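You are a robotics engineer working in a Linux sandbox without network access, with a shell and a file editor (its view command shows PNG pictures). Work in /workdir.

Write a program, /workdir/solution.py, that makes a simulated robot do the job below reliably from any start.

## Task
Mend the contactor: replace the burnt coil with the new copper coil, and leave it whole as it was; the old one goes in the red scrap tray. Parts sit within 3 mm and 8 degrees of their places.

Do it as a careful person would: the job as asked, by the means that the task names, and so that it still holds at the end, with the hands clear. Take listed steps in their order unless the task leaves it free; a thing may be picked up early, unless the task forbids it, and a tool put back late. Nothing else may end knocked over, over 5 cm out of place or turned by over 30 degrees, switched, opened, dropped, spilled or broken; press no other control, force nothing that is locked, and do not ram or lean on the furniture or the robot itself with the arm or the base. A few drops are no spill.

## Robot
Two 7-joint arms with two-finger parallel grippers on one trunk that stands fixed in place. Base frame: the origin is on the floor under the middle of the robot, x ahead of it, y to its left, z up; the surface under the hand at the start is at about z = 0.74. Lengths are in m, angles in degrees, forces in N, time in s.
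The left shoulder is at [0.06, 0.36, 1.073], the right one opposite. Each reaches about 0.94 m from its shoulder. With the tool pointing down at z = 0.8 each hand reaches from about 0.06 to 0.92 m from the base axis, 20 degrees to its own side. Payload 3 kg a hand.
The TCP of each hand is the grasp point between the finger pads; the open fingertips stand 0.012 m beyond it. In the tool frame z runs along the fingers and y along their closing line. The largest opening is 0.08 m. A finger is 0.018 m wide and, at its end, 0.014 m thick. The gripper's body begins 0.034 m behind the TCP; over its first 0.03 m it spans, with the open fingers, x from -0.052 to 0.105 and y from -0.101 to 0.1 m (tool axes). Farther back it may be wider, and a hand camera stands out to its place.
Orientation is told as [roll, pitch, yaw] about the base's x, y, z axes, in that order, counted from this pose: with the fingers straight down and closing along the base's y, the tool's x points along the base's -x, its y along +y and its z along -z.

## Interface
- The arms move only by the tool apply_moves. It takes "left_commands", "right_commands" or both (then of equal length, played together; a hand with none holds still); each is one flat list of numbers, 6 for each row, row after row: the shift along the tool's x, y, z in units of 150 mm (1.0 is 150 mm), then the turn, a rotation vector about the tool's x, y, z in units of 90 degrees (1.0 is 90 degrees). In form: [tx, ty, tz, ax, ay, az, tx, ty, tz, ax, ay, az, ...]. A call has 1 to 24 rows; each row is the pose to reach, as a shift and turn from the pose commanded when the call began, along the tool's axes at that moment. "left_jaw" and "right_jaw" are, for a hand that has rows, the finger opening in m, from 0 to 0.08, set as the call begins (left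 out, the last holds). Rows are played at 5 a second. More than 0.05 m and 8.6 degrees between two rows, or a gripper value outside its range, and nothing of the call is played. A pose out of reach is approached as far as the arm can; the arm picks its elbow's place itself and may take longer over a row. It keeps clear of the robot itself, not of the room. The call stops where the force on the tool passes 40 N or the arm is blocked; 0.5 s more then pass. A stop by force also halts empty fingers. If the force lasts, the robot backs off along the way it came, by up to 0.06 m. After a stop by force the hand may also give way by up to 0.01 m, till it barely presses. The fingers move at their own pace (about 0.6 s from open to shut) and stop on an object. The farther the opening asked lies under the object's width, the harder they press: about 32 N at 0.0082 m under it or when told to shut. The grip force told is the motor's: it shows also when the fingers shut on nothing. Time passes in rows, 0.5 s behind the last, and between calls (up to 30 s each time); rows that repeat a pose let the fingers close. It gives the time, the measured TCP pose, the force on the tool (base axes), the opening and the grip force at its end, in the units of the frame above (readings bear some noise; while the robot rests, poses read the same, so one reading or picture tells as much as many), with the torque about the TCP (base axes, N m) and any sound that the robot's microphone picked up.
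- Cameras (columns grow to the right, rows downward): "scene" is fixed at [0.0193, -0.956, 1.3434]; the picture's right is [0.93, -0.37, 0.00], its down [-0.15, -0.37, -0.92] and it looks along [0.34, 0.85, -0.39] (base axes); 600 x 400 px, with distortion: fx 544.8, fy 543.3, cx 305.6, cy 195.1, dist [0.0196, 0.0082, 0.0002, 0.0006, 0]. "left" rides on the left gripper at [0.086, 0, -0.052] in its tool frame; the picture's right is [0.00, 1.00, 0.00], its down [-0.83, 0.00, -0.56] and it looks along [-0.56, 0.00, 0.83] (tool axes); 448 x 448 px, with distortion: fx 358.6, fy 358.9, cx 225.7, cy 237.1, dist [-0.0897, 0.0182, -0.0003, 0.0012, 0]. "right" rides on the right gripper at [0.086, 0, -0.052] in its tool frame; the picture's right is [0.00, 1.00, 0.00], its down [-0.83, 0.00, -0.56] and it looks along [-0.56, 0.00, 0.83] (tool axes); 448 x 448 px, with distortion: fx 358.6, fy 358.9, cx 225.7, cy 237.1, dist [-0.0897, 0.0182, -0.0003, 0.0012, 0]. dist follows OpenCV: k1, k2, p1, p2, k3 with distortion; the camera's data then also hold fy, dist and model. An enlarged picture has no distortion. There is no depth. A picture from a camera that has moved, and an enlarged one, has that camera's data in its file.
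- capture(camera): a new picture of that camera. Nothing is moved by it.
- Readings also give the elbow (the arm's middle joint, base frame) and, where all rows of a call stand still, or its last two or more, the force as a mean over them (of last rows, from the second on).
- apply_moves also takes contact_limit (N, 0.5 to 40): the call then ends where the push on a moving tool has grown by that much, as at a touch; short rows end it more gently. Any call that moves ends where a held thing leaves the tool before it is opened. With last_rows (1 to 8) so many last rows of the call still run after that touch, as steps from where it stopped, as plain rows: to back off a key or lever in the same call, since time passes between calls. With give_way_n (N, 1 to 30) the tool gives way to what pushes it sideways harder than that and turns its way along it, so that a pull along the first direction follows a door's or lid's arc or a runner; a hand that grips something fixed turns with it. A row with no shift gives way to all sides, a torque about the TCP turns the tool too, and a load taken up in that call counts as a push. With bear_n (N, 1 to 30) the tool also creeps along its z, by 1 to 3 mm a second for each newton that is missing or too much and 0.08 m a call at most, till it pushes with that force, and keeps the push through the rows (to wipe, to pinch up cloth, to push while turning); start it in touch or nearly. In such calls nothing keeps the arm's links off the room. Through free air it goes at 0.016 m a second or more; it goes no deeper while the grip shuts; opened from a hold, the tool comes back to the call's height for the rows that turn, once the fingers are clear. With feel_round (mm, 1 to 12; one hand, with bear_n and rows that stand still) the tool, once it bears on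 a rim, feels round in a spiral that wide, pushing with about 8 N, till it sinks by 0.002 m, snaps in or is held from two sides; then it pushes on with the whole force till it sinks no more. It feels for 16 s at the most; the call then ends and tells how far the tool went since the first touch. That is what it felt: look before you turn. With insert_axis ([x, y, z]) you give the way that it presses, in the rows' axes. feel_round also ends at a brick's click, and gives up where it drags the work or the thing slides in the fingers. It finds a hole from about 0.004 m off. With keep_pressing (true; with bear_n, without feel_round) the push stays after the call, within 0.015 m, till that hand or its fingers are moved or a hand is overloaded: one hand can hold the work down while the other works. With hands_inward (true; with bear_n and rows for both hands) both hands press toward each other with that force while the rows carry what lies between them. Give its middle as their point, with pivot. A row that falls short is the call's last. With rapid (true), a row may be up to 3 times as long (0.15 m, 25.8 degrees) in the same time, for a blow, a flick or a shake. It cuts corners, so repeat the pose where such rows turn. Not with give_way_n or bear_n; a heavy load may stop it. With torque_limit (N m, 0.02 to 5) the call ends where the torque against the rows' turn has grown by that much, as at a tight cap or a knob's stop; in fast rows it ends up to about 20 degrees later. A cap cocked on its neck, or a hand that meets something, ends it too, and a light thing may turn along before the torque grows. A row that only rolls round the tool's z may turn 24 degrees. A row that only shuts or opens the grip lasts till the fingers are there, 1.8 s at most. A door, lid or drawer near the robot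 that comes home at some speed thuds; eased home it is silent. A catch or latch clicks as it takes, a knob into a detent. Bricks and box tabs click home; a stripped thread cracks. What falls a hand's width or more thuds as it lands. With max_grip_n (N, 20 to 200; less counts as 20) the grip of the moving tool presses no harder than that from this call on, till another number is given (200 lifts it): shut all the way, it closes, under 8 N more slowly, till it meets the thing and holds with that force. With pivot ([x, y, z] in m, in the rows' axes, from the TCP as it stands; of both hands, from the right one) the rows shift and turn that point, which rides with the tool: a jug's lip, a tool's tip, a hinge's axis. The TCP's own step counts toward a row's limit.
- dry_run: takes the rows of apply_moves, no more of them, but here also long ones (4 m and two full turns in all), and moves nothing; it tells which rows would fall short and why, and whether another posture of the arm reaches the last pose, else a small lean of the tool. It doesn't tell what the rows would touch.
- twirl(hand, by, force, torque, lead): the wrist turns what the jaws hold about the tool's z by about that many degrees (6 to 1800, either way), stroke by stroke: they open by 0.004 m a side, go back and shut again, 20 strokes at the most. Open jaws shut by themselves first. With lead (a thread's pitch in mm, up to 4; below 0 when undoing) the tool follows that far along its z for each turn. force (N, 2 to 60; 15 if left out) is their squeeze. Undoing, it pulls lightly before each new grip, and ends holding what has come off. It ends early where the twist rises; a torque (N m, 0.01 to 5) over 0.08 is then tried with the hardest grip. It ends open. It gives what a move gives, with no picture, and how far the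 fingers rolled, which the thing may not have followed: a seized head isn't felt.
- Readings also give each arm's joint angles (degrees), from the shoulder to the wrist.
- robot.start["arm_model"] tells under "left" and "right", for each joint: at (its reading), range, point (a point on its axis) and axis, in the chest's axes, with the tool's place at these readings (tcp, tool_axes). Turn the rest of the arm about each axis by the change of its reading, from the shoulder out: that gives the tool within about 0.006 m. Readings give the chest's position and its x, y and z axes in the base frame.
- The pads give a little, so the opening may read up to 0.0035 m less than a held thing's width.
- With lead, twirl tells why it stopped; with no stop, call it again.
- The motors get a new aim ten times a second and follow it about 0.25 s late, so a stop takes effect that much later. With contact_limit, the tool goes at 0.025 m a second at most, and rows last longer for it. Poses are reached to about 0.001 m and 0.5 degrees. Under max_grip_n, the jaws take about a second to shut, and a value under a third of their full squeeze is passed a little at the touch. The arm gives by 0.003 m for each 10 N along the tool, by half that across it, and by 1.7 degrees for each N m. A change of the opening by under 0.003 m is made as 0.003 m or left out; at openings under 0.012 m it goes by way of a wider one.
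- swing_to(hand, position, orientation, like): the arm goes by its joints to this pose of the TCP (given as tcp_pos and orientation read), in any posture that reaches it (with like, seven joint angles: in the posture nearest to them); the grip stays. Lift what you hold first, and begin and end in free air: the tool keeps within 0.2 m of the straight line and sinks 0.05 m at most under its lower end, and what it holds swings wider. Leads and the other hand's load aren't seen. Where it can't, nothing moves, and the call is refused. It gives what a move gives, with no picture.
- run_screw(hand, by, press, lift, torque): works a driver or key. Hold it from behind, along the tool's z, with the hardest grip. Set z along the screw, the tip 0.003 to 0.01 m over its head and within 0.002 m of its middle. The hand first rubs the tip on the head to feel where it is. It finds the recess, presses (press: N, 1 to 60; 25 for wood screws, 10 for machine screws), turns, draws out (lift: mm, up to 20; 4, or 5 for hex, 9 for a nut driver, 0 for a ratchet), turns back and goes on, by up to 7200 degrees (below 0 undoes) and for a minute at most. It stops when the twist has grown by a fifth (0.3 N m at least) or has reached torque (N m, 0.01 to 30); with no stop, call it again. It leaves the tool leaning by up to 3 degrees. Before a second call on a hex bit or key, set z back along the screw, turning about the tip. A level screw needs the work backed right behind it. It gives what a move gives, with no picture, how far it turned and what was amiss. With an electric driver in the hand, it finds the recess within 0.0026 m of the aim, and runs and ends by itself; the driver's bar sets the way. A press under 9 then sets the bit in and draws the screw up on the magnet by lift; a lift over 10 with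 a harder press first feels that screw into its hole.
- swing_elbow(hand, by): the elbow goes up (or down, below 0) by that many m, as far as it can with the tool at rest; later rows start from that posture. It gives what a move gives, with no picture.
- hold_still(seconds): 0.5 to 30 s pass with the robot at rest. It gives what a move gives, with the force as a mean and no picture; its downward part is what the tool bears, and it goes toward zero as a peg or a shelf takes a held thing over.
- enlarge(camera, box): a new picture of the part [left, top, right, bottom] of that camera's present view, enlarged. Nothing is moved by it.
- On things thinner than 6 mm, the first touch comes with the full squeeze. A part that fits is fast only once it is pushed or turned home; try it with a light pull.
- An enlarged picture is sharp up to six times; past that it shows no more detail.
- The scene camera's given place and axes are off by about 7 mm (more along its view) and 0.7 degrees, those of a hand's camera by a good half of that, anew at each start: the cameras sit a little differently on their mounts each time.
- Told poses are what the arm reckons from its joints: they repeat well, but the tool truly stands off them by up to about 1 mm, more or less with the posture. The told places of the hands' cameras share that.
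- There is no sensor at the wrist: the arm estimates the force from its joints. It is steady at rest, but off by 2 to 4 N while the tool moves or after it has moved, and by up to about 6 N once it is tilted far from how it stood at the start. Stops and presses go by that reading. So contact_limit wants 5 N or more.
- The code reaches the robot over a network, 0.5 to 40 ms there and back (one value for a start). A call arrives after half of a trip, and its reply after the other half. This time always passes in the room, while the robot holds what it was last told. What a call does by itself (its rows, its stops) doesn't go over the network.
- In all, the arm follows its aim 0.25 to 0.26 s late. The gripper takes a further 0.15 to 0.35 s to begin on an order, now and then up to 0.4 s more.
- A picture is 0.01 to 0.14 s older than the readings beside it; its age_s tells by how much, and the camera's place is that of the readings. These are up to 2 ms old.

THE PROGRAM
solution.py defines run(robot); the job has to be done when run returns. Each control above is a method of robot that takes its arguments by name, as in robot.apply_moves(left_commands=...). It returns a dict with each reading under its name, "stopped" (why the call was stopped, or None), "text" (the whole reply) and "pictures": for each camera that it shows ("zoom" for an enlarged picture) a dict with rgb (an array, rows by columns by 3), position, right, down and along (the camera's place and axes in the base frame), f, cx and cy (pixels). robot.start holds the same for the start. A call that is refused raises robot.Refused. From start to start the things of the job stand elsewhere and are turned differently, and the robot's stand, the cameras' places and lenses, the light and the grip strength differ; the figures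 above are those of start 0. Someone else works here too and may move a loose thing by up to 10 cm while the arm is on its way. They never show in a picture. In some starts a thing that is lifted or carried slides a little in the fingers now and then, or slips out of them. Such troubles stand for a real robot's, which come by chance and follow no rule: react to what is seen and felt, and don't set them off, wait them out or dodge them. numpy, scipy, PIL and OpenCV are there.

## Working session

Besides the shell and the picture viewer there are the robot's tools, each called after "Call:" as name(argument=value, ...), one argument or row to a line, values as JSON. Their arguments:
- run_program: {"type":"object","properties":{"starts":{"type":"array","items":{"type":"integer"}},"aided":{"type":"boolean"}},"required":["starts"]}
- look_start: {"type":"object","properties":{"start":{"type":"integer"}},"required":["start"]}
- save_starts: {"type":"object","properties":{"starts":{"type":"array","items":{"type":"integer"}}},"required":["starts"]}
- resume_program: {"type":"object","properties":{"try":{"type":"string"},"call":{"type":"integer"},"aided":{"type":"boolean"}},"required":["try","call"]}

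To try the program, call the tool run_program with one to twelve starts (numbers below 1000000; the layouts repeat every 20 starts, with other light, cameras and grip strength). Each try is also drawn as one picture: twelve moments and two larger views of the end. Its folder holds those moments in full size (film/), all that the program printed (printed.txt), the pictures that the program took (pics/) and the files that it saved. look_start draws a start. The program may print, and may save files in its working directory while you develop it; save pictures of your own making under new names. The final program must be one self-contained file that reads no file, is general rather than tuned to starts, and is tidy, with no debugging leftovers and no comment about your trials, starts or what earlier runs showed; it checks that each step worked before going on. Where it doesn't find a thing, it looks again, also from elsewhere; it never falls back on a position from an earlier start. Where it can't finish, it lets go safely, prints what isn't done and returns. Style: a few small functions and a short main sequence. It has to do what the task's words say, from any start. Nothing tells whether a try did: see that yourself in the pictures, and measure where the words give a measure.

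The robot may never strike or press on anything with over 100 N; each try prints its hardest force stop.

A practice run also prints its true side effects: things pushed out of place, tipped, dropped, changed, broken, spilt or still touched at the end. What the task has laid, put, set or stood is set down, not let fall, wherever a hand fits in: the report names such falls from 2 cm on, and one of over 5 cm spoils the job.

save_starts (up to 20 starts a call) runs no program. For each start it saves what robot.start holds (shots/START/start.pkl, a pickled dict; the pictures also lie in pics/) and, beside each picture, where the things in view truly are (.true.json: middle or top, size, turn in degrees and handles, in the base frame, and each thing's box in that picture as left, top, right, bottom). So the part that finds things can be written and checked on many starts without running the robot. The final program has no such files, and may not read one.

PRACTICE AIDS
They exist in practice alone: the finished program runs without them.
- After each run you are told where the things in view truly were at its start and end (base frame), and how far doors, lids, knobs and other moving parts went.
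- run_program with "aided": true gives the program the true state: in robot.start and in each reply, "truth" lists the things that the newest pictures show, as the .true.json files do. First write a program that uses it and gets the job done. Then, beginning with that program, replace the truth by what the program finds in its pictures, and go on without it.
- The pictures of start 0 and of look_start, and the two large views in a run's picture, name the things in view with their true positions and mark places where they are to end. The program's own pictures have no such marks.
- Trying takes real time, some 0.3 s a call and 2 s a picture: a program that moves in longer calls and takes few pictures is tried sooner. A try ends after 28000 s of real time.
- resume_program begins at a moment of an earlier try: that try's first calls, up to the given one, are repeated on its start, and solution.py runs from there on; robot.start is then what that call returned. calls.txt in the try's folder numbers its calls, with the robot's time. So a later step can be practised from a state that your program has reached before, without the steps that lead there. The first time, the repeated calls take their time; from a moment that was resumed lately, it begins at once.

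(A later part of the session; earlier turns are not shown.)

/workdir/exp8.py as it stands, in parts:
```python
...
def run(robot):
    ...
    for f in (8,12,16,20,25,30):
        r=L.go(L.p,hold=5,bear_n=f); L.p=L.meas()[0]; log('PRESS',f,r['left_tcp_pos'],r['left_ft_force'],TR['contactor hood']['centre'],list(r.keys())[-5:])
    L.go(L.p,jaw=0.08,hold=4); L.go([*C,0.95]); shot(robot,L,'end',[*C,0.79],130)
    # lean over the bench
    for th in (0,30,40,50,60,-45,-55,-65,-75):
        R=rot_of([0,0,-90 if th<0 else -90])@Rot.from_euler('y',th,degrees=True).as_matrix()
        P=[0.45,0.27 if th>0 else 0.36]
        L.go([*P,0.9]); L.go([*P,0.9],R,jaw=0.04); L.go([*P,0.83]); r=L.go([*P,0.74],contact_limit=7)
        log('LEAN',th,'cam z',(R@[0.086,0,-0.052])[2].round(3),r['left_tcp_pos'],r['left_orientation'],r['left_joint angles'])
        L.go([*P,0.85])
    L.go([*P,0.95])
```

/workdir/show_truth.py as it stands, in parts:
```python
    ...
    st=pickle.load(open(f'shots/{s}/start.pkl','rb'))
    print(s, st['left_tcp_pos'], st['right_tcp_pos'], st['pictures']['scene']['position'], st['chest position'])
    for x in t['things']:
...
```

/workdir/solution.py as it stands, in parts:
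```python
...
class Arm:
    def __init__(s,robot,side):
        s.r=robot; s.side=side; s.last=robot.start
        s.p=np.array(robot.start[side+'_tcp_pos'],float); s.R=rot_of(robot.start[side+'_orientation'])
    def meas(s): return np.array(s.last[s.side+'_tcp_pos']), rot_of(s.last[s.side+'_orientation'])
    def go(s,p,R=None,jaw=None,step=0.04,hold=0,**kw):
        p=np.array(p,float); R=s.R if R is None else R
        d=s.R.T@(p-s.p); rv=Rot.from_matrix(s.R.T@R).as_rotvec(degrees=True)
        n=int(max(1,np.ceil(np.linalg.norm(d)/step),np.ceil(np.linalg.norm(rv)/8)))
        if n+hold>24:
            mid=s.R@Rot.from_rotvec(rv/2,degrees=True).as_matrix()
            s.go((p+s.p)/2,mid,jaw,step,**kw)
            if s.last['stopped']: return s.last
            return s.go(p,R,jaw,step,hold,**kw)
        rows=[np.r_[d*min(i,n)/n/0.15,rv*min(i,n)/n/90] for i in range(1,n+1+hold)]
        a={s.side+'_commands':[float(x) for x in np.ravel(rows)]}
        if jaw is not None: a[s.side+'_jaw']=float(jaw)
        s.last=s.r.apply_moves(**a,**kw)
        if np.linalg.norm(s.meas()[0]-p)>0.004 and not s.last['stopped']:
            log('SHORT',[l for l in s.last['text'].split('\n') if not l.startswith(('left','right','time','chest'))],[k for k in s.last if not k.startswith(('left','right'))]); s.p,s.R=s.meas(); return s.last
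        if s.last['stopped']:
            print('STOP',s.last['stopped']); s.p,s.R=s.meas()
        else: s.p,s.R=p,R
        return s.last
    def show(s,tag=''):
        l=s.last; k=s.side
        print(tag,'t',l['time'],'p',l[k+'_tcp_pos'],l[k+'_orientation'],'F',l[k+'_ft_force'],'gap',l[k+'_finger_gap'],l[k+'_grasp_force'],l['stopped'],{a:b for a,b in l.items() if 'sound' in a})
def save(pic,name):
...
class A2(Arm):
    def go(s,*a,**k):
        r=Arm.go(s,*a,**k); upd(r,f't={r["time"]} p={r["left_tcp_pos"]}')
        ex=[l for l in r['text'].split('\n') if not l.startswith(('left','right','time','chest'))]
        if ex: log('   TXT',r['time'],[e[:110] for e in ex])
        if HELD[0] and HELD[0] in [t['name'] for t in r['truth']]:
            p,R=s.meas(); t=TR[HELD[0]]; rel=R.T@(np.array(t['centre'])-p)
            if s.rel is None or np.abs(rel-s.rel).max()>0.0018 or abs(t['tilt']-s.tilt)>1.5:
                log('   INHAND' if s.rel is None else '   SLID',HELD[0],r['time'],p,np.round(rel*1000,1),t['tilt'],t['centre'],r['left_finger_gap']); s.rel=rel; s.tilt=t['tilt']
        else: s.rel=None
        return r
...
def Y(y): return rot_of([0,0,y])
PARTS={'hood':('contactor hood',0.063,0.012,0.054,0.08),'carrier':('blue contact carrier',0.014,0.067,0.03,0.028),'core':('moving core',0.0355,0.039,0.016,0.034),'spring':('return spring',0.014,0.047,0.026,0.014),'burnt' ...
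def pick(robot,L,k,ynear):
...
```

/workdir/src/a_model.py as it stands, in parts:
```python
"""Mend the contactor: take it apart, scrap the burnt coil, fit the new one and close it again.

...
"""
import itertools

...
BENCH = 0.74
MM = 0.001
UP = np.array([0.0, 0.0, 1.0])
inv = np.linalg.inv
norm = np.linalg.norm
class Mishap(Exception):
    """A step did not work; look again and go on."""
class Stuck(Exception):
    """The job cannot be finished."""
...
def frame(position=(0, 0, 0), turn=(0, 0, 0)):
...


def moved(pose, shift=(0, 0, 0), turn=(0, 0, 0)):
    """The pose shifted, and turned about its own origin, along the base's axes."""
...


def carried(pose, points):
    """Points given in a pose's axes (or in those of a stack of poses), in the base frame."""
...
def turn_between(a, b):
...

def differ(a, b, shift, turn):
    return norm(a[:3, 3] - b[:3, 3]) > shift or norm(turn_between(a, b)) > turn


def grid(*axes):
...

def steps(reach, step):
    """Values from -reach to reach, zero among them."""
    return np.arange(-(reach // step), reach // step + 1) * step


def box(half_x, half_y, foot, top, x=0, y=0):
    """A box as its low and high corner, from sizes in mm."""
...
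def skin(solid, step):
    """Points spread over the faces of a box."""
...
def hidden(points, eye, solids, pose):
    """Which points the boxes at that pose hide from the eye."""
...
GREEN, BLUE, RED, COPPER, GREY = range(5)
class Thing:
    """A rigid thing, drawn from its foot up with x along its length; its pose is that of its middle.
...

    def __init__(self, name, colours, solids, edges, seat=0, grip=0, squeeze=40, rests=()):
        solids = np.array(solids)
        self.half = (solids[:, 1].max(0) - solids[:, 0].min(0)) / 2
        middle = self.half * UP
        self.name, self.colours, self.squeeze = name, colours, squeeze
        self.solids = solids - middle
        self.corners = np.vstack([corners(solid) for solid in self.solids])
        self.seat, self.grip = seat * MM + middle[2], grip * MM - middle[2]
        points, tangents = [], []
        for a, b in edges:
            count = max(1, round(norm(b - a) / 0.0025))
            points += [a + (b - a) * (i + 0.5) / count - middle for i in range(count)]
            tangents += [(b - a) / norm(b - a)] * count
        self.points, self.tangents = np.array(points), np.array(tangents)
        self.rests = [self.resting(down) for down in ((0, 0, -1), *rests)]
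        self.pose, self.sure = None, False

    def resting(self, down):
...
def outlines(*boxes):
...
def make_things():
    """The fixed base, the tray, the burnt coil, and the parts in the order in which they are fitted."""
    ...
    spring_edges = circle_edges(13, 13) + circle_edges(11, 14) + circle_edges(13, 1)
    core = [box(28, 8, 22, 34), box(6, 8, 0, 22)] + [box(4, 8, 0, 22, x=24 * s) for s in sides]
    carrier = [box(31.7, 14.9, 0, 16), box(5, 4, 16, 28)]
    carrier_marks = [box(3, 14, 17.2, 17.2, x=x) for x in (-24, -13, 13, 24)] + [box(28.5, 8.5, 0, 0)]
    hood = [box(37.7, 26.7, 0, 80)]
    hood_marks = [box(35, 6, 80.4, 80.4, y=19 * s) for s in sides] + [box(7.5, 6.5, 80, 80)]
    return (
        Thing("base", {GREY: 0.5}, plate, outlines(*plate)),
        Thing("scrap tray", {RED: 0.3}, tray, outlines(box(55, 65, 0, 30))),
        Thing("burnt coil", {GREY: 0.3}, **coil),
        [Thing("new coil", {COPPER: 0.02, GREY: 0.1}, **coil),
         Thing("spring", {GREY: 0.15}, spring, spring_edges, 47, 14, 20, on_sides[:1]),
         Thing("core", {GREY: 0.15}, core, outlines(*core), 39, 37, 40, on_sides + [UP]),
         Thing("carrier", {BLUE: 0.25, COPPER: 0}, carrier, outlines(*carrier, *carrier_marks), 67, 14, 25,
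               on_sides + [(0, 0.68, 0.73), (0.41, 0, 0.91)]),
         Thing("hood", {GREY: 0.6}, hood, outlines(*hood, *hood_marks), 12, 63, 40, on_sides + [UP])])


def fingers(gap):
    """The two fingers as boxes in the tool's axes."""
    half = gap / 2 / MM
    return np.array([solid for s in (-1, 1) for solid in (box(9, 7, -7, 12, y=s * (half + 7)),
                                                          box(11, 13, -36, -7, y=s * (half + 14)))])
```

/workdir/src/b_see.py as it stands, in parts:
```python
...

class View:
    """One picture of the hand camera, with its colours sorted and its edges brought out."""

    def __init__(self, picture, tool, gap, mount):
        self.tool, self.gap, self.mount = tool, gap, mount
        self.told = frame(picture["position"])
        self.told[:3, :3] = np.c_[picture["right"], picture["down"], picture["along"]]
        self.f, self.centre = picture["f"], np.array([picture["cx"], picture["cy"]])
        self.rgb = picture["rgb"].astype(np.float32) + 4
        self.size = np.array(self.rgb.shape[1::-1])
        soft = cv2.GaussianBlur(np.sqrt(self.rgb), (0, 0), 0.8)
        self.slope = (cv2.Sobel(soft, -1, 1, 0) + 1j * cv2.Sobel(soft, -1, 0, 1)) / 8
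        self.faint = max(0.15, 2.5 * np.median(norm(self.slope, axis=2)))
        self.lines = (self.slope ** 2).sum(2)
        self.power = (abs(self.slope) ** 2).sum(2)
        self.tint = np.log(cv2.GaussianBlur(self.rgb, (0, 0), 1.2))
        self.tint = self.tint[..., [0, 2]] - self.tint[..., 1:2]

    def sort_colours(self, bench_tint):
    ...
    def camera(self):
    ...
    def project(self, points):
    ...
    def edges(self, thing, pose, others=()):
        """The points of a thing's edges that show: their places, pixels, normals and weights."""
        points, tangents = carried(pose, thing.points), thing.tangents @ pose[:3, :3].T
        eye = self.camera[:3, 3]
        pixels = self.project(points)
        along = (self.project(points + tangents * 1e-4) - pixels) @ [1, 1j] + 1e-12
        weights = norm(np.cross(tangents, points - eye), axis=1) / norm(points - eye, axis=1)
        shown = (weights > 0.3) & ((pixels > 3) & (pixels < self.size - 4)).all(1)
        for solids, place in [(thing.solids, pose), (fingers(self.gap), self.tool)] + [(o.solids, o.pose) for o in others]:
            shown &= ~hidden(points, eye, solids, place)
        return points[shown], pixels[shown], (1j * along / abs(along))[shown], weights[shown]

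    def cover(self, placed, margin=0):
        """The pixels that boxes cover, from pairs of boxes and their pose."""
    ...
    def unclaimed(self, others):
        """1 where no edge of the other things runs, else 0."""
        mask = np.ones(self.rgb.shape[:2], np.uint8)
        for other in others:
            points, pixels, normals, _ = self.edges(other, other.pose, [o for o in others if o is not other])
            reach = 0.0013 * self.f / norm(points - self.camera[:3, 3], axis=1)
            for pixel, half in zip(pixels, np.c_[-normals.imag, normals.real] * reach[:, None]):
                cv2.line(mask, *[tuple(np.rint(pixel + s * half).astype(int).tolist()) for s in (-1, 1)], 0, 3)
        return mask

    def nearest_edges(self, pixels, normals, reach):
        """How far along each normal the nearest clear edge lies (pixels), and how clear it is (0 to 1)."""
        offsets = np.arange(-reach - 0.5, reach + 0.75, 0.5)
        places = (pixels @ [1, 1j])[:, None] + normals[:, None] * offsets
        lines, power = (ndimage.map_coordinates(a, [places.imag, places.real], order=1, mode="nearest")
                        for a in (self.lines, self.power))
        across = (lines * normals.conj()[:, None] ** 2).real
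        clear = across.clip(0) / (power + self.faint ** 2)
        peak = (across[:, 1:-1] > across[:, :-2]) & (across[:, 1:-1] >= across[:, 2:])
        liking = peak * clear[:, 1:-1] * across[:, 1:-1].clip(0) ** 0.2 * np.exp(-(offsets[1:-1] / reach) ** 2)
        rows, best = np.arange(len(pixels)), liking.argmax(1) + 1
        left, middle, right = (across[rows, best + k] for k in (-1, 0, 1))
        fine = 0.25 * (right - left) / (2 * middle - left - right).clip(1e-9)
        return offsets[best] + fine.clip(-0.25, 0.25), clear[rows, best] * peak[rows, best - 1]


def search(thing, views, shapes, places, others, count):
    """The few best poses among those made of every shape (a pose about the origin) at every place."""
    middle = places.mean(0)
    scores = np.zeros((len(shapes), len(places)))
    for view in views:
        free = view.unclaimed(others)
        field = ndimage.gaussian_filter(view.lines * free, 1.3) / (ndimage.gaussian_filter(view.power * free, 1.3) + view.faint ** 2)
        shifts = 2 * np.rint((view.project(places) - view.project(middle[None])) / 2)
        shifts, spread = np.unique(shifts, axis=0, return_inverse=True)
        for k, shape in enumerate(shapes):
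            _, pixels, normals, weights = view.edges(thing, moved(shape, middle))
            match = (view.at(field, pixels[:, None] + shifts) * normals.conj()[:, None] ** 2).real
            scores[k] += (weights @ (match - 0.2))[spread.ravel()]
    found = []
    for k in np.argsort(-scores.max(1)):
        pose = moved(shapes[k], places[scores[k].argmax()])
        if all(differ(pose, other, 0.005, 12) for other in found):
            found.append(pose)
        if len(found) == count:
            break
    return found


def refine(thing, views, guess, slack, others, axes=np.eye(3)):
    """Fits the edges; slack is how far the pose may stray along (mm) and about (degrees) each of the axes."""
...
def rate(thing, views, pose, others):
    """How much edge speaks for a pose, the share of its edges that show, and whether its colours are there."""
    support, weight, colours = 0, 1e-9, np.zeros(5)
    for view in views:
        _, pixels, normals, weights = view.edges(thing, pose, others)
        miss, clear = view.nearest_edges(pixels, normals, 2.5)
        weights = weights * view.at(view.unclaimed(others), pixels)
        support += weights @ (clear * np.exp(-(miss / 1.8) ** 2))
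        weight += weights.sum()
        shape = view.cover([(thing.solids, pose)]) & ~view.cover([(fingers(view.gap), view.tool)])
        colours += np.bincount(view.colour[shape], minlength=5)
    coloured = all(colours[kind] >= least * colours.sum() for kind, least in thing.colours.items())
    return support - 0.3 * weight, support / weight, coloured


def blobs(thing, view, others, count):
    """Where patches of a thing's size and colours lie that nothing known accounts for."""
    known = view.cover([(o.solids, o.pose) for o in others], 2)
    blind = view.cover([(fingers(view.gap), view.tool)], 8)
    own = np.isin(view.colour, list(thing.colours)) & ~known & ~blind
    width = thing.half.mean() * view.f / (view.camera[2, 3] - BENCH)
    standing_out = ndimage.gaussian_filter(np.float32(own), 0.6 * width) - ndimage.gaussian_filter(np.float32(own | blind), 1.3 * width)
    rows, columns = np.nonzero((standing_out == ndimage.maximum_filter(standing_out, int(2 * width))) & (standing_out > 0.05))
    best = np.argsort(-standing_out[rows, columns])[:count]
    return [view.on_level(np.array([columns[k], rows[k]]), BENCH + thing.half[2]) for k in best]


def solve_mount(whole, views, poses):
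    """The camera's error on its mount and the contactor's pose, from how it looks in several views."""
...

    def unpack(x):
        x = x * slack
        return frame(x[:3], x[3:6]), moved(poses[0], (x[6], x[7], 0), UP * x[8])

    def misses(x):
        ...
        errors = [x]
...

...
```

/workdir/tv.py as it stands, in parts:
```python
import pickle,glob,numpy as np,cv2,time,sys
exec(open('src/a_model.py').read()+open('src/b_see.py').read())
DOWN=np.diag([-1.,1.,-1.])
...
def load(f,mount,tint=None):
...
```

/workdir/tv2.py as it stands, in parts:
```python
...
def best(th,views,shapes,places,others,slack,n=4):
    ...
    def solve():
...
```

View /workdir/pics/m.png

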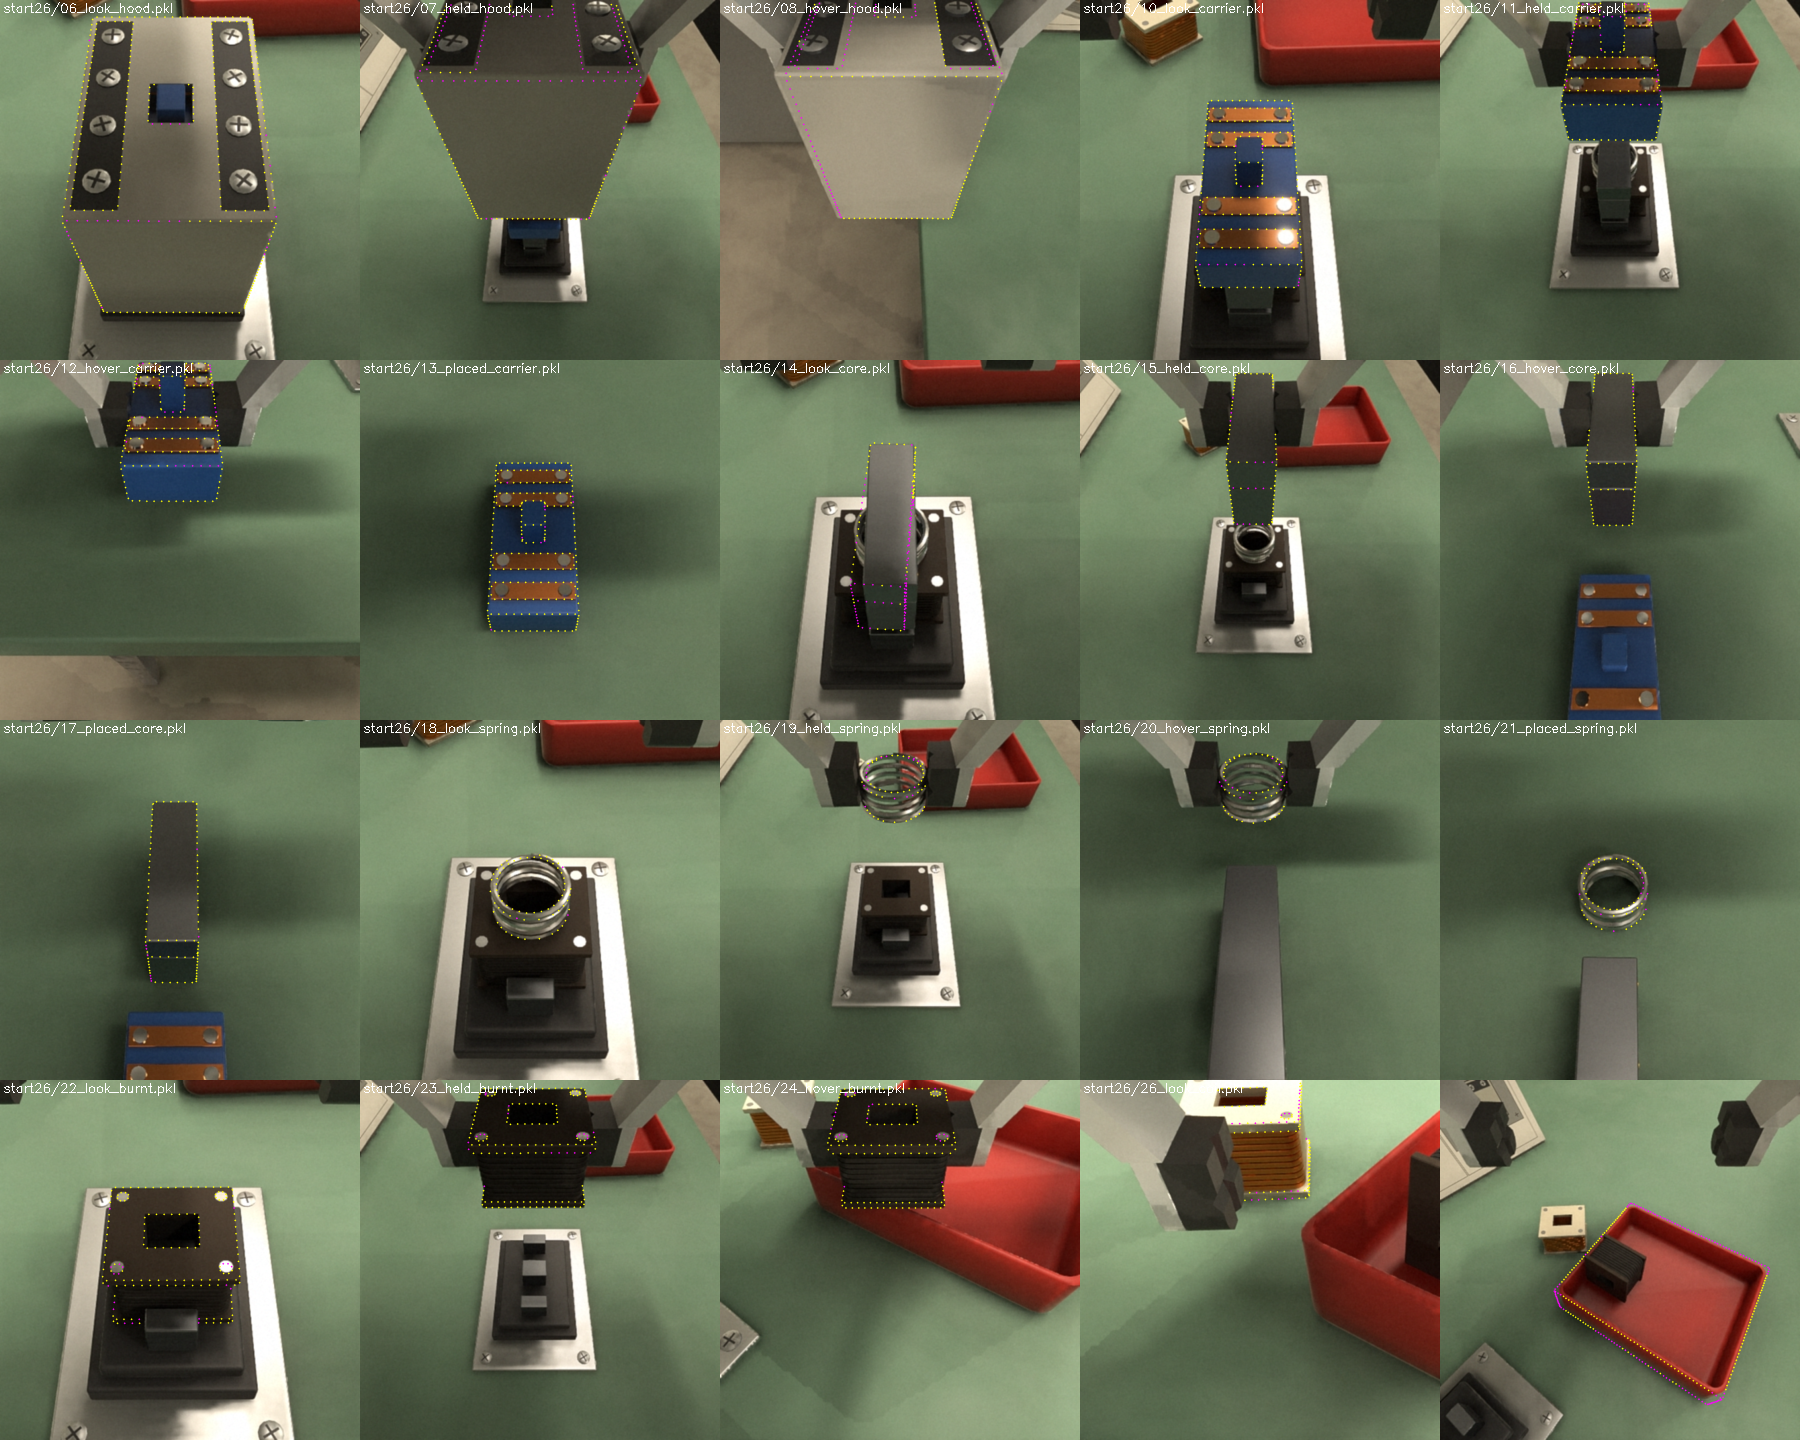

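```bash
cd /workdir; cat > tv4.py <<'E'
from tv2 import *
np.set_printoptions(legacy='1.25',suppress=True)
cal=pickle.load(open('cal.pkl','rb'))
# tray: scan rectangle size and height against the truth pose
V=[]
for d in ('runs/007_start25','runs/007_start29','runs/007_start26','runs/005_start3','runs/005_start12'):
    m,P,t=cal[d]
    for f in sorted(glob.glob(d+'/*.pkl')):
        v=load(f,m,t)
        if 'red scrap tray' in v.truth and (v.colour==RED).mean()>0.03 and not(d[-2:]=='26' and f.split('/')[-1]>'23'): V.append(v)
V=V[::2]; print(len(V)); res=[]
for z in (0,2,4,20,22,24,25,26,27,28,29,30):
    row=[]
    for h in np.arange(47,56.1,1):
        th=Thing('t',{},[box(55,65,0,4)] ,outlines(box(h,h+10,z,z))); s=[]
        for v in V:
            T=v.truth['red scrap tray']; s.append(rate(th,[v],frame([*T.get('top',T.get('centre'))[:2],.742],UP*T['yaw']),[])[1])
        row.append(np.mean(s))
    print(z,np.round(row,2))
import json
st=pickle.load(open('shots/1/start.pkl','rb')); p=st['pictures']['scene']; v=View(p,np.eye(4),0,np.eye(4)); L=frame([0.758,0.085,0.74],UP*-71)
im=cv2.resize(p['rgb'],None,fx=2,fy=2)
for back,c in ((0.05,(255,0,0)),(0.075,(0,255,0)),(0.1,(0,0,255)),(0.125,(255,255,0))):
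    q=v.project(carried(L,np.array([[-.21,-.0965,0],[-.21,-.0965+back,.265],[.21,-.0965+back,.265],[.21,-.0965,0]])))*2
    cv2.polylines(im,[np.int32(q)],True,c,1)
cv2.imwrite('pics/m.png',im[100:700,300:1100,::-1])
E
python tv4.py
```

```text
16
0 [0.   0.   0.   0.   0.   0.   0.   0.   0.44 0.52]
2 [0.   0.   0.   0.   0.   0.   0.   0.   0.57 0.38]
4 [0.2  0.23 0.3  0.36 0.39 0.41 0.46 0.53 0.52 0.51]
20 [0.41 0.33 0.28 0.28 0.28 0.27 0.25 0.24 0.22 0.23]
22 [0.45 0.45 0.41 0.32 0.27 0.27 0.27 0.27 0.25 0.26]
24 [0.49 0.51 0.46 0.42 0.37 0.32 0.27 0.28 0.3  0.31]
25 [0.44 0.48 0.53 0.48 0.42 0.36 0.31 0.3  0.33 0.34]
26 [0.35 0.41 0.47 0.52 0.48 0.42 0.37 0.37 0.38 0.35]
27 [0.32 0.35 0.39 0.43 0.5  0.53 0.51 0.46 0.43 0.35]
28 [0.27 0.31 0.32 0.33 0.43 0.57 0.69 0.61 0.46 0.31]
29 [0.22 0.23 0.26 0.3  0.37 0.53 0.69 0.74 0.56 0.3 ]
30 [0.19 0.16 0.19 0.29 0.41 0.49 0.59 0.65 0.62 0.42]
```

View /workdir/pics/m.png

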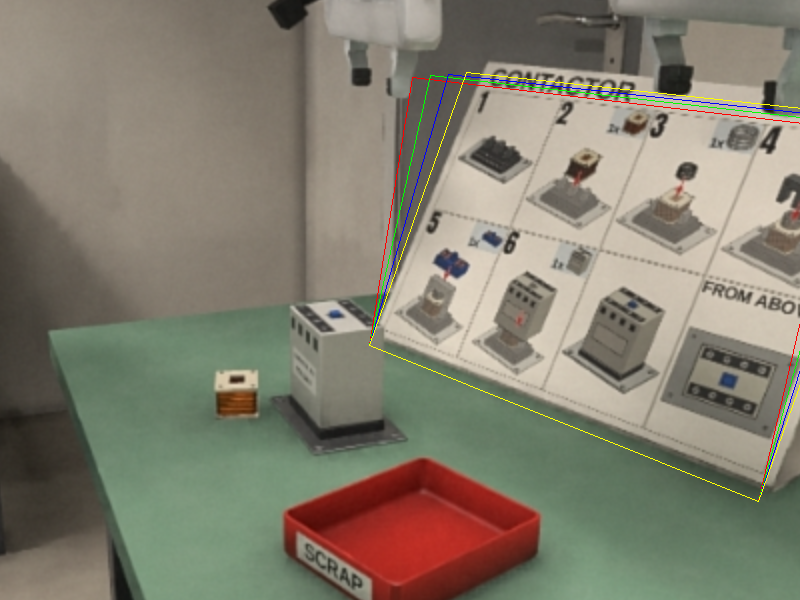

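```bash
cd /workdir; python - <<'E'
s=open('src/a_model.py').read()
s=s.replace("outlines(box(55, 65, 0, 30))","outlines(box(54.3, 64.3, 1, 1), box(54, 64, 29, 29))")
s=s.replace('''def differ(a, b, shift, turn):''','''def tilt(pose):
    """How far a pose's z axis is from pointing up."""
    return np.degrees(np.arccos(pose[..., 2, 2].clip(-1, 1)))


def differ(a, b, shift, turn):''')
s=s.replace('''def steps(reach, step):
    """Values from -reach to reach, zero among them."""
    return np.arange(-(reach // step), reach // step + 1) * step
''','''def lattice(reach, step):
    """Points about the origin, out to the given reach along x, y and z."""
    return grid(*[np.arange(-round(r / step), round(r / step) + 1) * step for r in reach])


def spun(pose, angles, axis=UP):
    return [moved(pose, turn=axis * angle) for angle in angles]
''')
s=s.replace('''        self.pose, self.sure = None, False
''','''        self.radius = norm(self.half[:2])
        self.pose, self.sure = None, False
''')
s=s.replace('''def fingers(gap):''','''def closed_contactor(base, hood):
    """The base and the hood as one thing."""
    solids = [*(base.solids[:2] + base.half * UP), *(hood.solids + hood.seat * UP)]
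    marks = [box(35, 6, 92.4, 92.4, y=19 * s) for s in (-1, 1)] + [box(7.5, 6.5, 92, 92)]
    return Thing("contactor", {GREY: 0.6, BLUE: 0.002}, solids, outlines(*solids, *marks))


def fingers(gap):''')
open('src/a_model.py','w').write(s)

s=open('src/b_see.py').read()
s=s.replace('''    def __init__(self, picture, tool, gap, mount):
        self.tool, self.gap, self.mount = tool, gap, mount
''','''    def __init__(self, picture, mount, riders):
        self.mount = mount      # the camera's error on its mount, shared by all views
        self.riders = riders    # the fingers and what they hold: pairs of boxes and their pose
''')
s=s.replace('''        for solids, place in [(thing.solids, pose), (fingers(self.gap), self.tool)] + [(o.solids, o.pose) for o in others]:
            shown &= ~hidden(points, eye, solids, place)
        return points[shown], pixels[shown], (1j * along / abs(along))[shown], weights[shown]
''','''        for solids, place in [(thing.solids, pose)] + self.in_front(thing) + placed(others):
            shown &= ~hidden(points, eye, solids, place)
        coarseness = (0.4 * MM * self.f / norm(points - eye, axis=1)).clip(1)
        return points[shown], pixels[shown], (1j * along / abs(along) * coarseness)[shown], weights[shown]

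    def in_front(self, thing):
        return [rider for rider in self.riders if rider[0] is not thing.solids]
''')
s=s.replace('''"""The points of a thing's edges that show: their places, pixels, normals and weights."""''','''"""The points of a thing's edges that show: their places, pixels, normals and weights.

        A normal is a complex number, one pixel long, or longer where the edge is very near.
        """''')
s=s.replace('''            points, pixels, normals, _ = self.edges(other, other.pose, [o for o in others if o is not other])
            reach = 0.0013 * self.f / norm(points - self.camera[:3, 3], axis=1)
''','''            points, pixels, normals, _ = self.edges(other, other.pose, [o for o in others if o is not other])
            reach = 0.0013 * self.f / norm(points - self.camera[:3, 3], axis=1) / abs(normals)
''')
s=s.replace("across = (lines * normals.conj()[:, None] ** 2).real","across = (lines * (normals.conj() / normals)[:, None]).real")
s=s.replace("* normals.conj()[:, None] ** 2).real","* (normals.conj() / normals)[:, None]).real")
s=s.replace("nearest clear edge lies (pixels),","nearest clear edge lies,")
s=s.replace("~view.cover([(fingers(view.gap), view.tool)])","~view.cover(view.in_front(thing))")
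s=s.replace("view.cover([(o.solids, o.pose) for o in others], 2)","view.cover(placed(others), 2)").replace("view.cover([(fingers(view.gap), view.tool)], 8)","view.cover(view.riders, 8)")
s=s.replace('''class View:''','''Match = collections.namedtuple("Match", "coloured support share pose")


def placed(things):
    return [(thing.solids, thing.pose) for thing in things]


class View:''')
s=s.replace('''        field = ndimage.gaussian_filter(view.lines * free, 1.3) / (ndimage.gaussian_filter(view.power * free, 1.3) + view.faint ** 2)
''','''        blur = max(1.3, 0.6 * MM * view.f / norm(middle - view.camera[:3, 3]))
        lines, power = (ndimage.gaussian_filter(image * free, blur) for image in (view.lines, view.power))
        field = lines / (power + view.faint ** 2)
''')
s=s.replace("return support - 0.3 * weight, support / weight, coloured","return Match(coloured, support - 0.3 * weight, support / max(weight, 15), pose)")
s=s.replace('''"""How much edge speaks for a pose, the share of its edges that show, and whether its colours are there."""''','''"""Whether a thing's colours show at a pose, how much edge speaks for it, and what share of its edges."""''')
s=s.replace('''def blobs(''','''def best(matches):
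    return max(matches, key=lambda match: match[:2])


def fit(thing, views, guesses, slack, others, axes=np.eye(3)):
    """The best match that any of the guesses leads to."""
    return best([rate(thing, views, refine(thing, views, guess, slack, others, axes), others) for guess in guesses])


def follow(thing, view, others, reach, spin, slack, axes=np.eye(3)):
    """The best match near a thing's last pose. Unless another is clearly better, it has stayed as it was."""
    stayed = fit(thing, [view], [thing.pose], np.minimum(slack, STAYED), others, axes)
    shapes = spun(moved(thing.pose, -thing.pose[:3, 3]), range(-12, 13, 3), spin)
    guesses = search(thing, [view], shapes, thing.pose[:3, 3] + lattice(reach, MM) @ axes.T, others, 3)
    shifted = fit(thing, [view], guesses, slack, others, axes)
    return shifted if shifted.support > stayed.support + 0.08 * abs(stayed.support) else stayed


def seen(match):
    return match.coloured and match.share > 0.5


def blobs(''')
s=s.replace('''Match = collections''','''# How far a fit may stray: mm along, and degrees about, three axes.
STAYED = (1.5, 1.5, 0.4, 0.2, 0.4, 3)
RESTING = (9, 9, 0.2, 0.1, 0.1, 9)
GRIPPED = (3, 1, 3, 0.2, 3, 0.5)
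FREE = (9, 9, 9, 15, 15, 15)

Match = collections''')
s=s.replace('''def solve_mount(whole, views, poses):''','''def solve_mount(whole, views, poses):''').replace("moved(poses[0], (x[6], x[7], 0), UP * x[8])","moved(whole.pose, (x[6], x[7], 0), UP * x[8])")
open('src/b_see.py','w').write(s)
s=open('src/a_model.py').read().replace("import itertools","import collections\nimport itertools")
open('src/a_model.py','w').write(s)
E
cat > src/c_plan.py <<'E'

# ---------------------------------------------------------------- planning

DOWN = frame(turn=(0, 180, 0))      # the tool with its fingers straight down
HALF_TURN = frame(turn=(0, 0, 180))
HAND = np.vstack([skin(solid, 0.012) for solid in (
    box(21, 102, -50, -34), box(32, 102, -105, -50), box(10, 102, -115, -60, x=-42), box(55, 55, -230, -105),
    box(45, 85, -150, -110, x=45))] + [
    MM * np.array([[x, y, z] for x, z in ((98, -50), (105, -68), (87, -52), (76, -58), (62, -72), (46, -82))
                   for y in (-13, 0, 13)])])

Grip = collections.namedtuple("Grip", "tool width cost")


class Reach:
    """The arm's joints, to tell which poses it reaches with room to spare."""

    def __init__(self, start):
        model = start["arm_model"]["left"]
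        chest, tool = frame(start["chest position"]), frame(model["tcp"])
        chest[:3, :3], tool[:3, :3] = np.transpose(start["chest axes"]), np.transpose(model["tool_axes"])
        self.points, self.axes = carried(chest, np.array(model["point"])), model["axis"] @ chest[:3, :3].T
        self.tool, self.at = chest @ tool, np.radians(model["at"])
        self.low, self.high = np.transpose(model["range"]) + [[15, 10, 15, 32, 15, 6, 14], [-15, -10, -15, -14, -15, -10, -14]]
        self.shoulder = self.points[0, :2]

    def bearing(self, pose):
        x, y = pose[:2, 3] - self.shoulder
        return np.degrees(np.arctan2(y, x))

    def twist(self, pose):
        """How far the tool is turned about the vertical from the middle of the wrist's range."""
        return (np.degrees(np.arctan2(-pose[0, 1], pose[1, 1])) - self.bearing(pose) + 225) % 360 - 180

    def posture(self, pose):
        """The joint angles for a pose with the elbow up, or None if they come near their limits."""
        if not 0.3 < norm((pose[:3, 3] - 0.2 * pose[:3, 2])[:2] - self.shoulder) < 0.8:
            return None
        angles = np.radians([-self.bearing(pose), 25, 0, 125, 0, 30, self.twist(pose) - 45])
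        for _ in range(40):
            link, lines = np.eye(4), []
            for axis, point, angle in zip(self.axes, self.points, angles - self.at):
                lines.append((link[:3, :3] @ axis, link[:3, :3] @ point + link[:3, 3]))
                joint = np.eye(4)
                joint[:3, :3] = cv2.Rodrigues(axis * angle)[0]
                joint[:3, 3] = point - joint[:3, :3] @ point
                link = link @ joint
            tool, (axes, points) = link @ self.tool, np.swapaxes(lines, 0, 1)
            miss = np.r_[pose[:3, 3] - tool[:3, 3], np.radians(turn_between(tool, pose)), -angles[2]]
            if norm(miss) < 0.001:
                angles = np.degrees(angles)
                return angles if ((self.low < angles) & (angles < self.high)).all() else None
            slopes = np.vstack([np.cross(axes, tool[:3, 3] - points).T, axes.T, np.eye(7)[2]])
            step = np.linalg.solve(slopes.T @ slopes + 1e-4 * np.eye(7), slopes.T @ miss)
            angles += step / max(1, abs(step).max() / 0.3)
        return None

    def works_at(self, pose):
        """Whether it reaches the pose and the one from which it comes down to it."""
        return self.posture(pose) is not None and self.posture(moved(pose, 0.06 * UP)) is not None

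    def line(self, start, goal):
        """Poses from one to the other that keep off the shoulder and turn the way that the wrist can."""
        headings = [self.twist(pose) + self.bearing(pose) - 45 for pose in (start, goal)]
        leans = [moved(pose, turn=-UP * heading) for pose, heading in zip((start, goal), headings)]
        shift, turn, lean = goal[:3, 3] - start[:3, 3], headings[1] - headings[0], turn_between(*leans)
        nearest = min(0.39, *[norm(pose[:2, 3] - self.shoulder) for pose in (start, goal)])
        poses = []
        for part in np.linspace(0, 1, int(max(norm(shift) / 0.015, (abs(turn) + norm(lean)) / 6)) + 2):
            pose = moved(moved(leans[0], part * shift, part * lean), turn=UP * (headings[0] + part * turn))
            out = pose[:2, 3] - self.shoulder
            pose[:2, 3] = self.shoulder + out * max(1, nearest / norm(out))
            poses.append(pose)
        return np.array(poses)


class Chart:
    """Where the bench is bare, cell by cell. Whatever else stands there, the leaflet above all, is a steep hill."""

    CELL, CORNER, SHAPE = 0.0025, np.array([-0.1, -0.7]), (480, 600)

    def __init__(self, views, things):
        cells = grid(*[np.arange(n) for n in self.SHAPE]) * self.CELL + self.CORNER
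        bare = np.zeros(len(cells), bool)
        for view in views:
            bench = (view.colour == GREEN) | view.cover(placed(things), 6)
            bare |= view.at(bench, view.project(np.c_[cells, np.full(len(cells), BENCH)]))
        labels, _ = ndimage.label(ndimage.binary_closing(ndimage.binary_opening(bare.reshape(self.SHAPE)), iterations=2))
        bare = labels == np.bincount(labels[labels > 0]).argmax()
        outline = np.argwhere(bare)
        air = self.filled(np.vstack([outline, self.index(np.array([[0, -0.3], [0, 0.3]]))])) & ~self.filled(outline)
        air = ndimage.binary_dilation(air, iterations=3)
        self.room = ndimage.distance_transform_edt(bare) * self.CELL
        self.hills = BENCH + (2 * ndimage.distance_transform_edt(~(bare | air)) * self.CELL).clip(0, 0.28)

    def index(self, points):
        return np.rint((points[..., :2] - self.CORNER) / self.CELL).astype(np.int32).clip(0, np.subtract(self.SHAPE, 1))

    def at(self, image, points):
        return image[tuple(np.moveaxis(self.index(points), -1, 0))]

    def filled(self, cells):
        return cv2.fillConvexPoly(np.zeros(self.SHAPE, np.uint8), cv2.convexHull(np.int32(cells[:, ::-1])), 1) > 0


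class Ground:
    """The heights of the bench and of the given things on it."""

    def __init__(self, chart, things):
        self.chart = chart
        heights = chart.hills.copy()
        for thing in things:
            points = carried(thing.pose, np.vstack([skin(solid, 0.002) for solid in thing.solids]))
            np.maximum.at(heights, tuple(chart.index(points).T), points[:, 2])
        self.heights = ndimage.grey_dilation(heights, footprint=ndimage.generate_binary_structure(2, 1))
        self.widened = ndimage.grey_dilation(heights, 7)

    def headroom(self, tools, gap, load=None):
        """How far each of these tool poses could sink before the hand, or its load, comes too close."""
        tips = np.vstack([skin(solid, 0.005) for solid in fingers(gap)])
        rooms = []
        for points, heights in ((tips, self.heights), (HAND, self.widened), (load, self.widened)):
            if points is not None:
                points = carried(tools, points)
                rooms.append((points[..., 2] - self.chart.at(heights, points)).min(-1))
        return np.min(rooms, 0)

    def clears(self, tools, grip):
        return self.headroom(tools, opening(grip)) > 1.2 * MM


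def opening(grip):
    return min(0.08, grip.width + 0.014)


@functools.cache
def grips(part):
    """Ways to hold a part, as the tool's pose in its axes, the plainest first.

    The first two take it from above across its short side; only these are used to fit it.
    """
    top = max(high[2] for low, high in part.solids if high[1] == part.half[1] or high[0] == part.half[0])
    half = np.r_[part.half[:2], (top + part.half[2]) / 2]
    heart, depth = UP * (top - half[2]), top - part.grip
    found = []
    for yaw, lean, extra in itertools.product((0, 180, 90, 270), range(-175, 181, 5), range(-2, 5)):
        axes = frame(turn=UP * yaw) @ DOWN @ frame(turn=(0, lean, 0))
        back = -axes[:3, 2]
        skin_at = (half / abs(back).clip(1e-9)).min()
        out = skin_at - depth + 3 * MM * extra
        if max(0, ((part.corners - heart) @ back).max() - 0.028) <= out <= skin_at + 5.1 * MM:
            cost = abs(lean) / 2 + 2 * abs(extra) + (8 if yaw % 180 else 0)
            found.append(Grip(moved(axes, heart + out * back), 2 * abs(axes[:3, 1]) @ part.half, cost))
    return sorted(found, key=lambda grip: grip.cost)


def level(tool):
    """Whether the tool points down well enough to work on the bench."""
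    return tool[2, 2] < -0.55 and abs(tool[2, 1]) < 0.6


@functools.cache
def stages(part):
    """The ways to lay a part on the bench, nearest to upright first.

    Each comes with the grips that can lay it so, and those of them that take it on toward being fitted.
    """
    found, onward = [], [0, 1]
    for rest in part.rests[:2]:
        able = []
        for k, grip in enumerate(grips(part)):
            tool = rest @ grip.tool
            points = np.vstack([HAND, *map(corners, fingers(opening(grip)))])
            if level(tool) and carried(tool, points)[:, 2].min() > 1.3 * MM:
                able.append(k)
        found.append((rest, able, [k for k in onward if k in able]))
        onward = able
    return found

E
cat > src/d_job.py <<'E'

# ---------------------------------------------------------------- moving

class Arm:
    """One arm: its last readings, and the pose that it is commanded to."""

    def __init__(self, robot, side):
        self.robot, self.side = robot, side
        self.read(robot.start)
        self.aim, self.doubt = self.pose, 1

    def read(self, reply):
        self.pose = frame(reply[self.side + "_tcp_pos"]) @ DOWN
        self.pose = moved(self.pose, turn=Rotation.from_euler("xyz", reply[self.side + "_orientation"], True).as_rotvec(True))
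        self.gap, self.heard = reply[self.side + "_finger_gap"], str(reply.get("heard"))

    def play(self, poses, jaw=None, **options):
        """Moves through the poses. Tells why it did not get to the last one, or None if it did."""
        for first in range(0, len(poses), 24):
            batch = poses[first:first + 24]
            rows = [np.r_[(inv(self.aim) @ pose)[:3, 3] / 0.15, turn_between(self.aim, pose) @ self.aim[:3, :3] / 90] for pose in batch]
            orders = {self.side + "_commands": np.ravel(rows).tolist(), **options}
            if jaw is not None:
                orders[self.side + "_jaw"] = float(jaw)
            reply = self.robot.apply_moves(**orders)
            self.read(reply)
            if reply["stopped"] or "bear_n" in options or differ(self.pose, batch[-1], 0.004, 2.5):
                self.aim, self.doubt = self.pose, 1
                return reply["stopped"] or "the arm fell short"
            share = self.doubt / (1 + self.doubt)
            self.aim = moved(batch[-1], share * (self.pose - batch[-1])[:3, 3], share * turn_between(batch[-1], self.pose))
            self.doubt = share + 0.005
        return None

    def go(self, *goals, step=0.02, wait=0, **options):
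        """Moves in straight lines from goal to goal, then waits for so many rows."""
        poses, start = [], self.aim
        for goal in goals:
            shift, turn = (goal - start)[:3, 3], turn_between(start, goal)
            count = int(max(norm(shift) / step, norm(turn) / 8)) + 1
            poses += [moved(start, shift * k / count, turn * k / count) for k in range(1, count + 1)]
            start = goal
        return self.play(poses + [start] * wait, **options)


# ---------------------------------------------------------------- the job

SURVEY = [(0.42, 0.3, 15), (0.42, 0.1, 0), (0.42, -0.05, -15)]      # x, y and heading of the first looks
FURTHER = [(0.45, 0.42, 35), (0.55, 0.15, 0), (0.4, -0.2, -35)]


class Job:
    def __init__(self, robot):
        self.robot, self.arm, self.reach = robot, Arm(robot, "left"), Reach(robot.start)
        self.base, self.tray, self.burnt, self.parts = make_things()
        self.hood = self.parts[-1]
        self.things = [self.base, self.tray, self.burnt, *self.parts]
        self.mount, self.tint, self.chart = np.eye(4), None, None
        self.held, self.grip = None, None
        self.snapped, self.misfits = True, 0

    def others(self, thing=None):
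        return [t for t in self.things if t.pose is not None and t is not thing and t is not self.held]

    # ---- getting about

    def go(self, *goals, **options):
        stop = self.arm.go(*goals, **options)
        self.check_grip()
        if stop:
            raise Mishap(stop)

    def check_grip(self):
        if self.held:
            self.held.pose = self.arm.pose @ inv(self.grip.tool)
            if abs(self.arm.gap - self.grip.width) > 0.005:
                lost, self.held = self.held, None
                self.doubt_near(lost)
                raise Mishap(f"the {lost.name} is not in the fingers")

    def doubt_near(self, part):
        for thing in self.others(self.base):
            if norm((thing.pose - part.pose)[:2, 3]) < 0.06 + thing.radius:
                thing.sure = False

    def lifted(self, tools):
        """How high these tool poses have to be for the hand and its load to pass over everything."""
        load = None
        if self.held:
            load = carried(inv(self.grip.tool), np.vstack([skin(solid, 0.006) for solid in self.held.solids]))
        room = Ground(self.chart, self.others()).headroom(tools, self.arm.gap, load)
        return tools[..., 2, 3] - room + (0.012 if self.held else 0.025)

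    def travel(self, goal, **options):
        """Goes to the goal, or as near over it as is clear. A load is kept low, the empty hand high."""
        path = self.reach.line(self.arm.aim, goal)
        floor = min(path[0, 2, 3], path[-1, 2, 3])
        if not self.held and norm((goal - path[0])[:2, 3]) > 0.03:
            floor = max(floor, BENCH + 0.12)
        heights, apart = self.lifted(path).clip(floor), abs(np.arange(len(path)) - np.arange(len(path))[:, None])
        path[:, 2, 3] = (heights - 0.018 * (apart - 1).clip(0)).max(1)
        end = moved(goal, UP * max(0, self.lifted(goal) - goal[2, 3]))
        if path[0, 2, 3] > self.arm.aim[2, 3] + 0.003:
            self.go(path[0], step=0.012 if self.held else 0.03)
        self.go(*(path if self.held else path[::2]), path[-1], end, step=0.025 if self.held else 0.045, wait=1, **options)

    # ---- looking

    def look(self):
        riders = [(fingers(self.arm.gap), self.arm.pose)] + placed([self.held] if self.held else [])
        picture = self.robot.enlarge(camera="left", box=[0, 0, 448, 448])["pictures"]["zoom"]
        view = View(picture, self.mount, riders)
        if self.tint is None:
            tints = view.tint[(view.tint[..., 0] < -0.08) & (view.tint[..., 1] < -0.05)]
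            self.tint = np.median(tints, 0)
        view.sort_colours(self.tint)
        return view

    def survey(self, stations):
        views = []
        for x, y, heading in stations:
            station = moved(moved(DOWN, (x, y, 1.15), (0, 12, 0)), turn=UP * heading)
            if self.chart:
                self.travel(station)
            else:
                self.go(moved(self.arm.aim, UP * (1.15 - self.arm.aim[2, 3])), station, step=0.045, wait=1)
            views.append(self.look())
        return views

    def view_from(self, point, heading, distance):
        """A picture of a point, taken with about that heading and from at least that far."""
        ground = Ground(self.chart, self.others())
        for far, turn in itertools.product((1, 1.3, 1.7, 2.2), (0, -20, 20, -45, 45, -90, 90)):
            tool = moved(DOWN, point, UP * (heading + turn)) @ frame(far * distance * np.array([0.56, 0, -0.83]) - (0.086, 0, -0.052))
            if ground.headroom(tool, 0.08) > 0.025 and self.reach.posture(tool) is not None:
                self.travel(tool, **({} if self.held else {"jaw": 0.08}))
                return self.look()
        raise Mishap("no place to look from")

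    def heading(self):
        return np.degrees(np.arctan2(-self.arm.aim[0, 1], self.arm.aim[1, 1]))

    def lying_at(self, thing, views, point, rests, slack=RESTING):
        """The best match for a thing that lies on the bench near a point."""
        shapes = [shape for rest in rests for shape in spun(rest, range(0, 180 if abs(rest[2, 2]) > 0.99 else 360, 6))]
        places = np.r_[point[:2], BENCH] + lattice((0.026, 0.026, 0), 0.002)
        others = self.others(thing)
        return fit(thing, views, search(thing, views, shapes, places, others, 2 + 2 * len(rests)), slack, others)

    def sightings(self, thing, views, rests):
        """Where a thing may lie, by pictures from afar, the likeliest first."""
        points = [(view, point) for view in views for point in blobs(thing, view, self.others(thing), 3)]
        matches = [self.lying_at(thing, [view], point, rests, (9, 9, 4, 0.1, 0.1, 9)) for view, point in points
                   if self.chart is None or self.chart.at(self.chart.hills, point) < BENCH + 0.02 + 2 * thing.radius]
        return sorted(matches, key=lambda match: (-seen(match), -match.support))

    def inspect(self, thing, point):
        """The best match for a thing near a point, from two close pictures, whichever way it lies."""
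        middle = self.reach.bearing(frame(point)) - 45
        turn = -70 if (self.heading() - middle + 180) % 360 > 180 else 70
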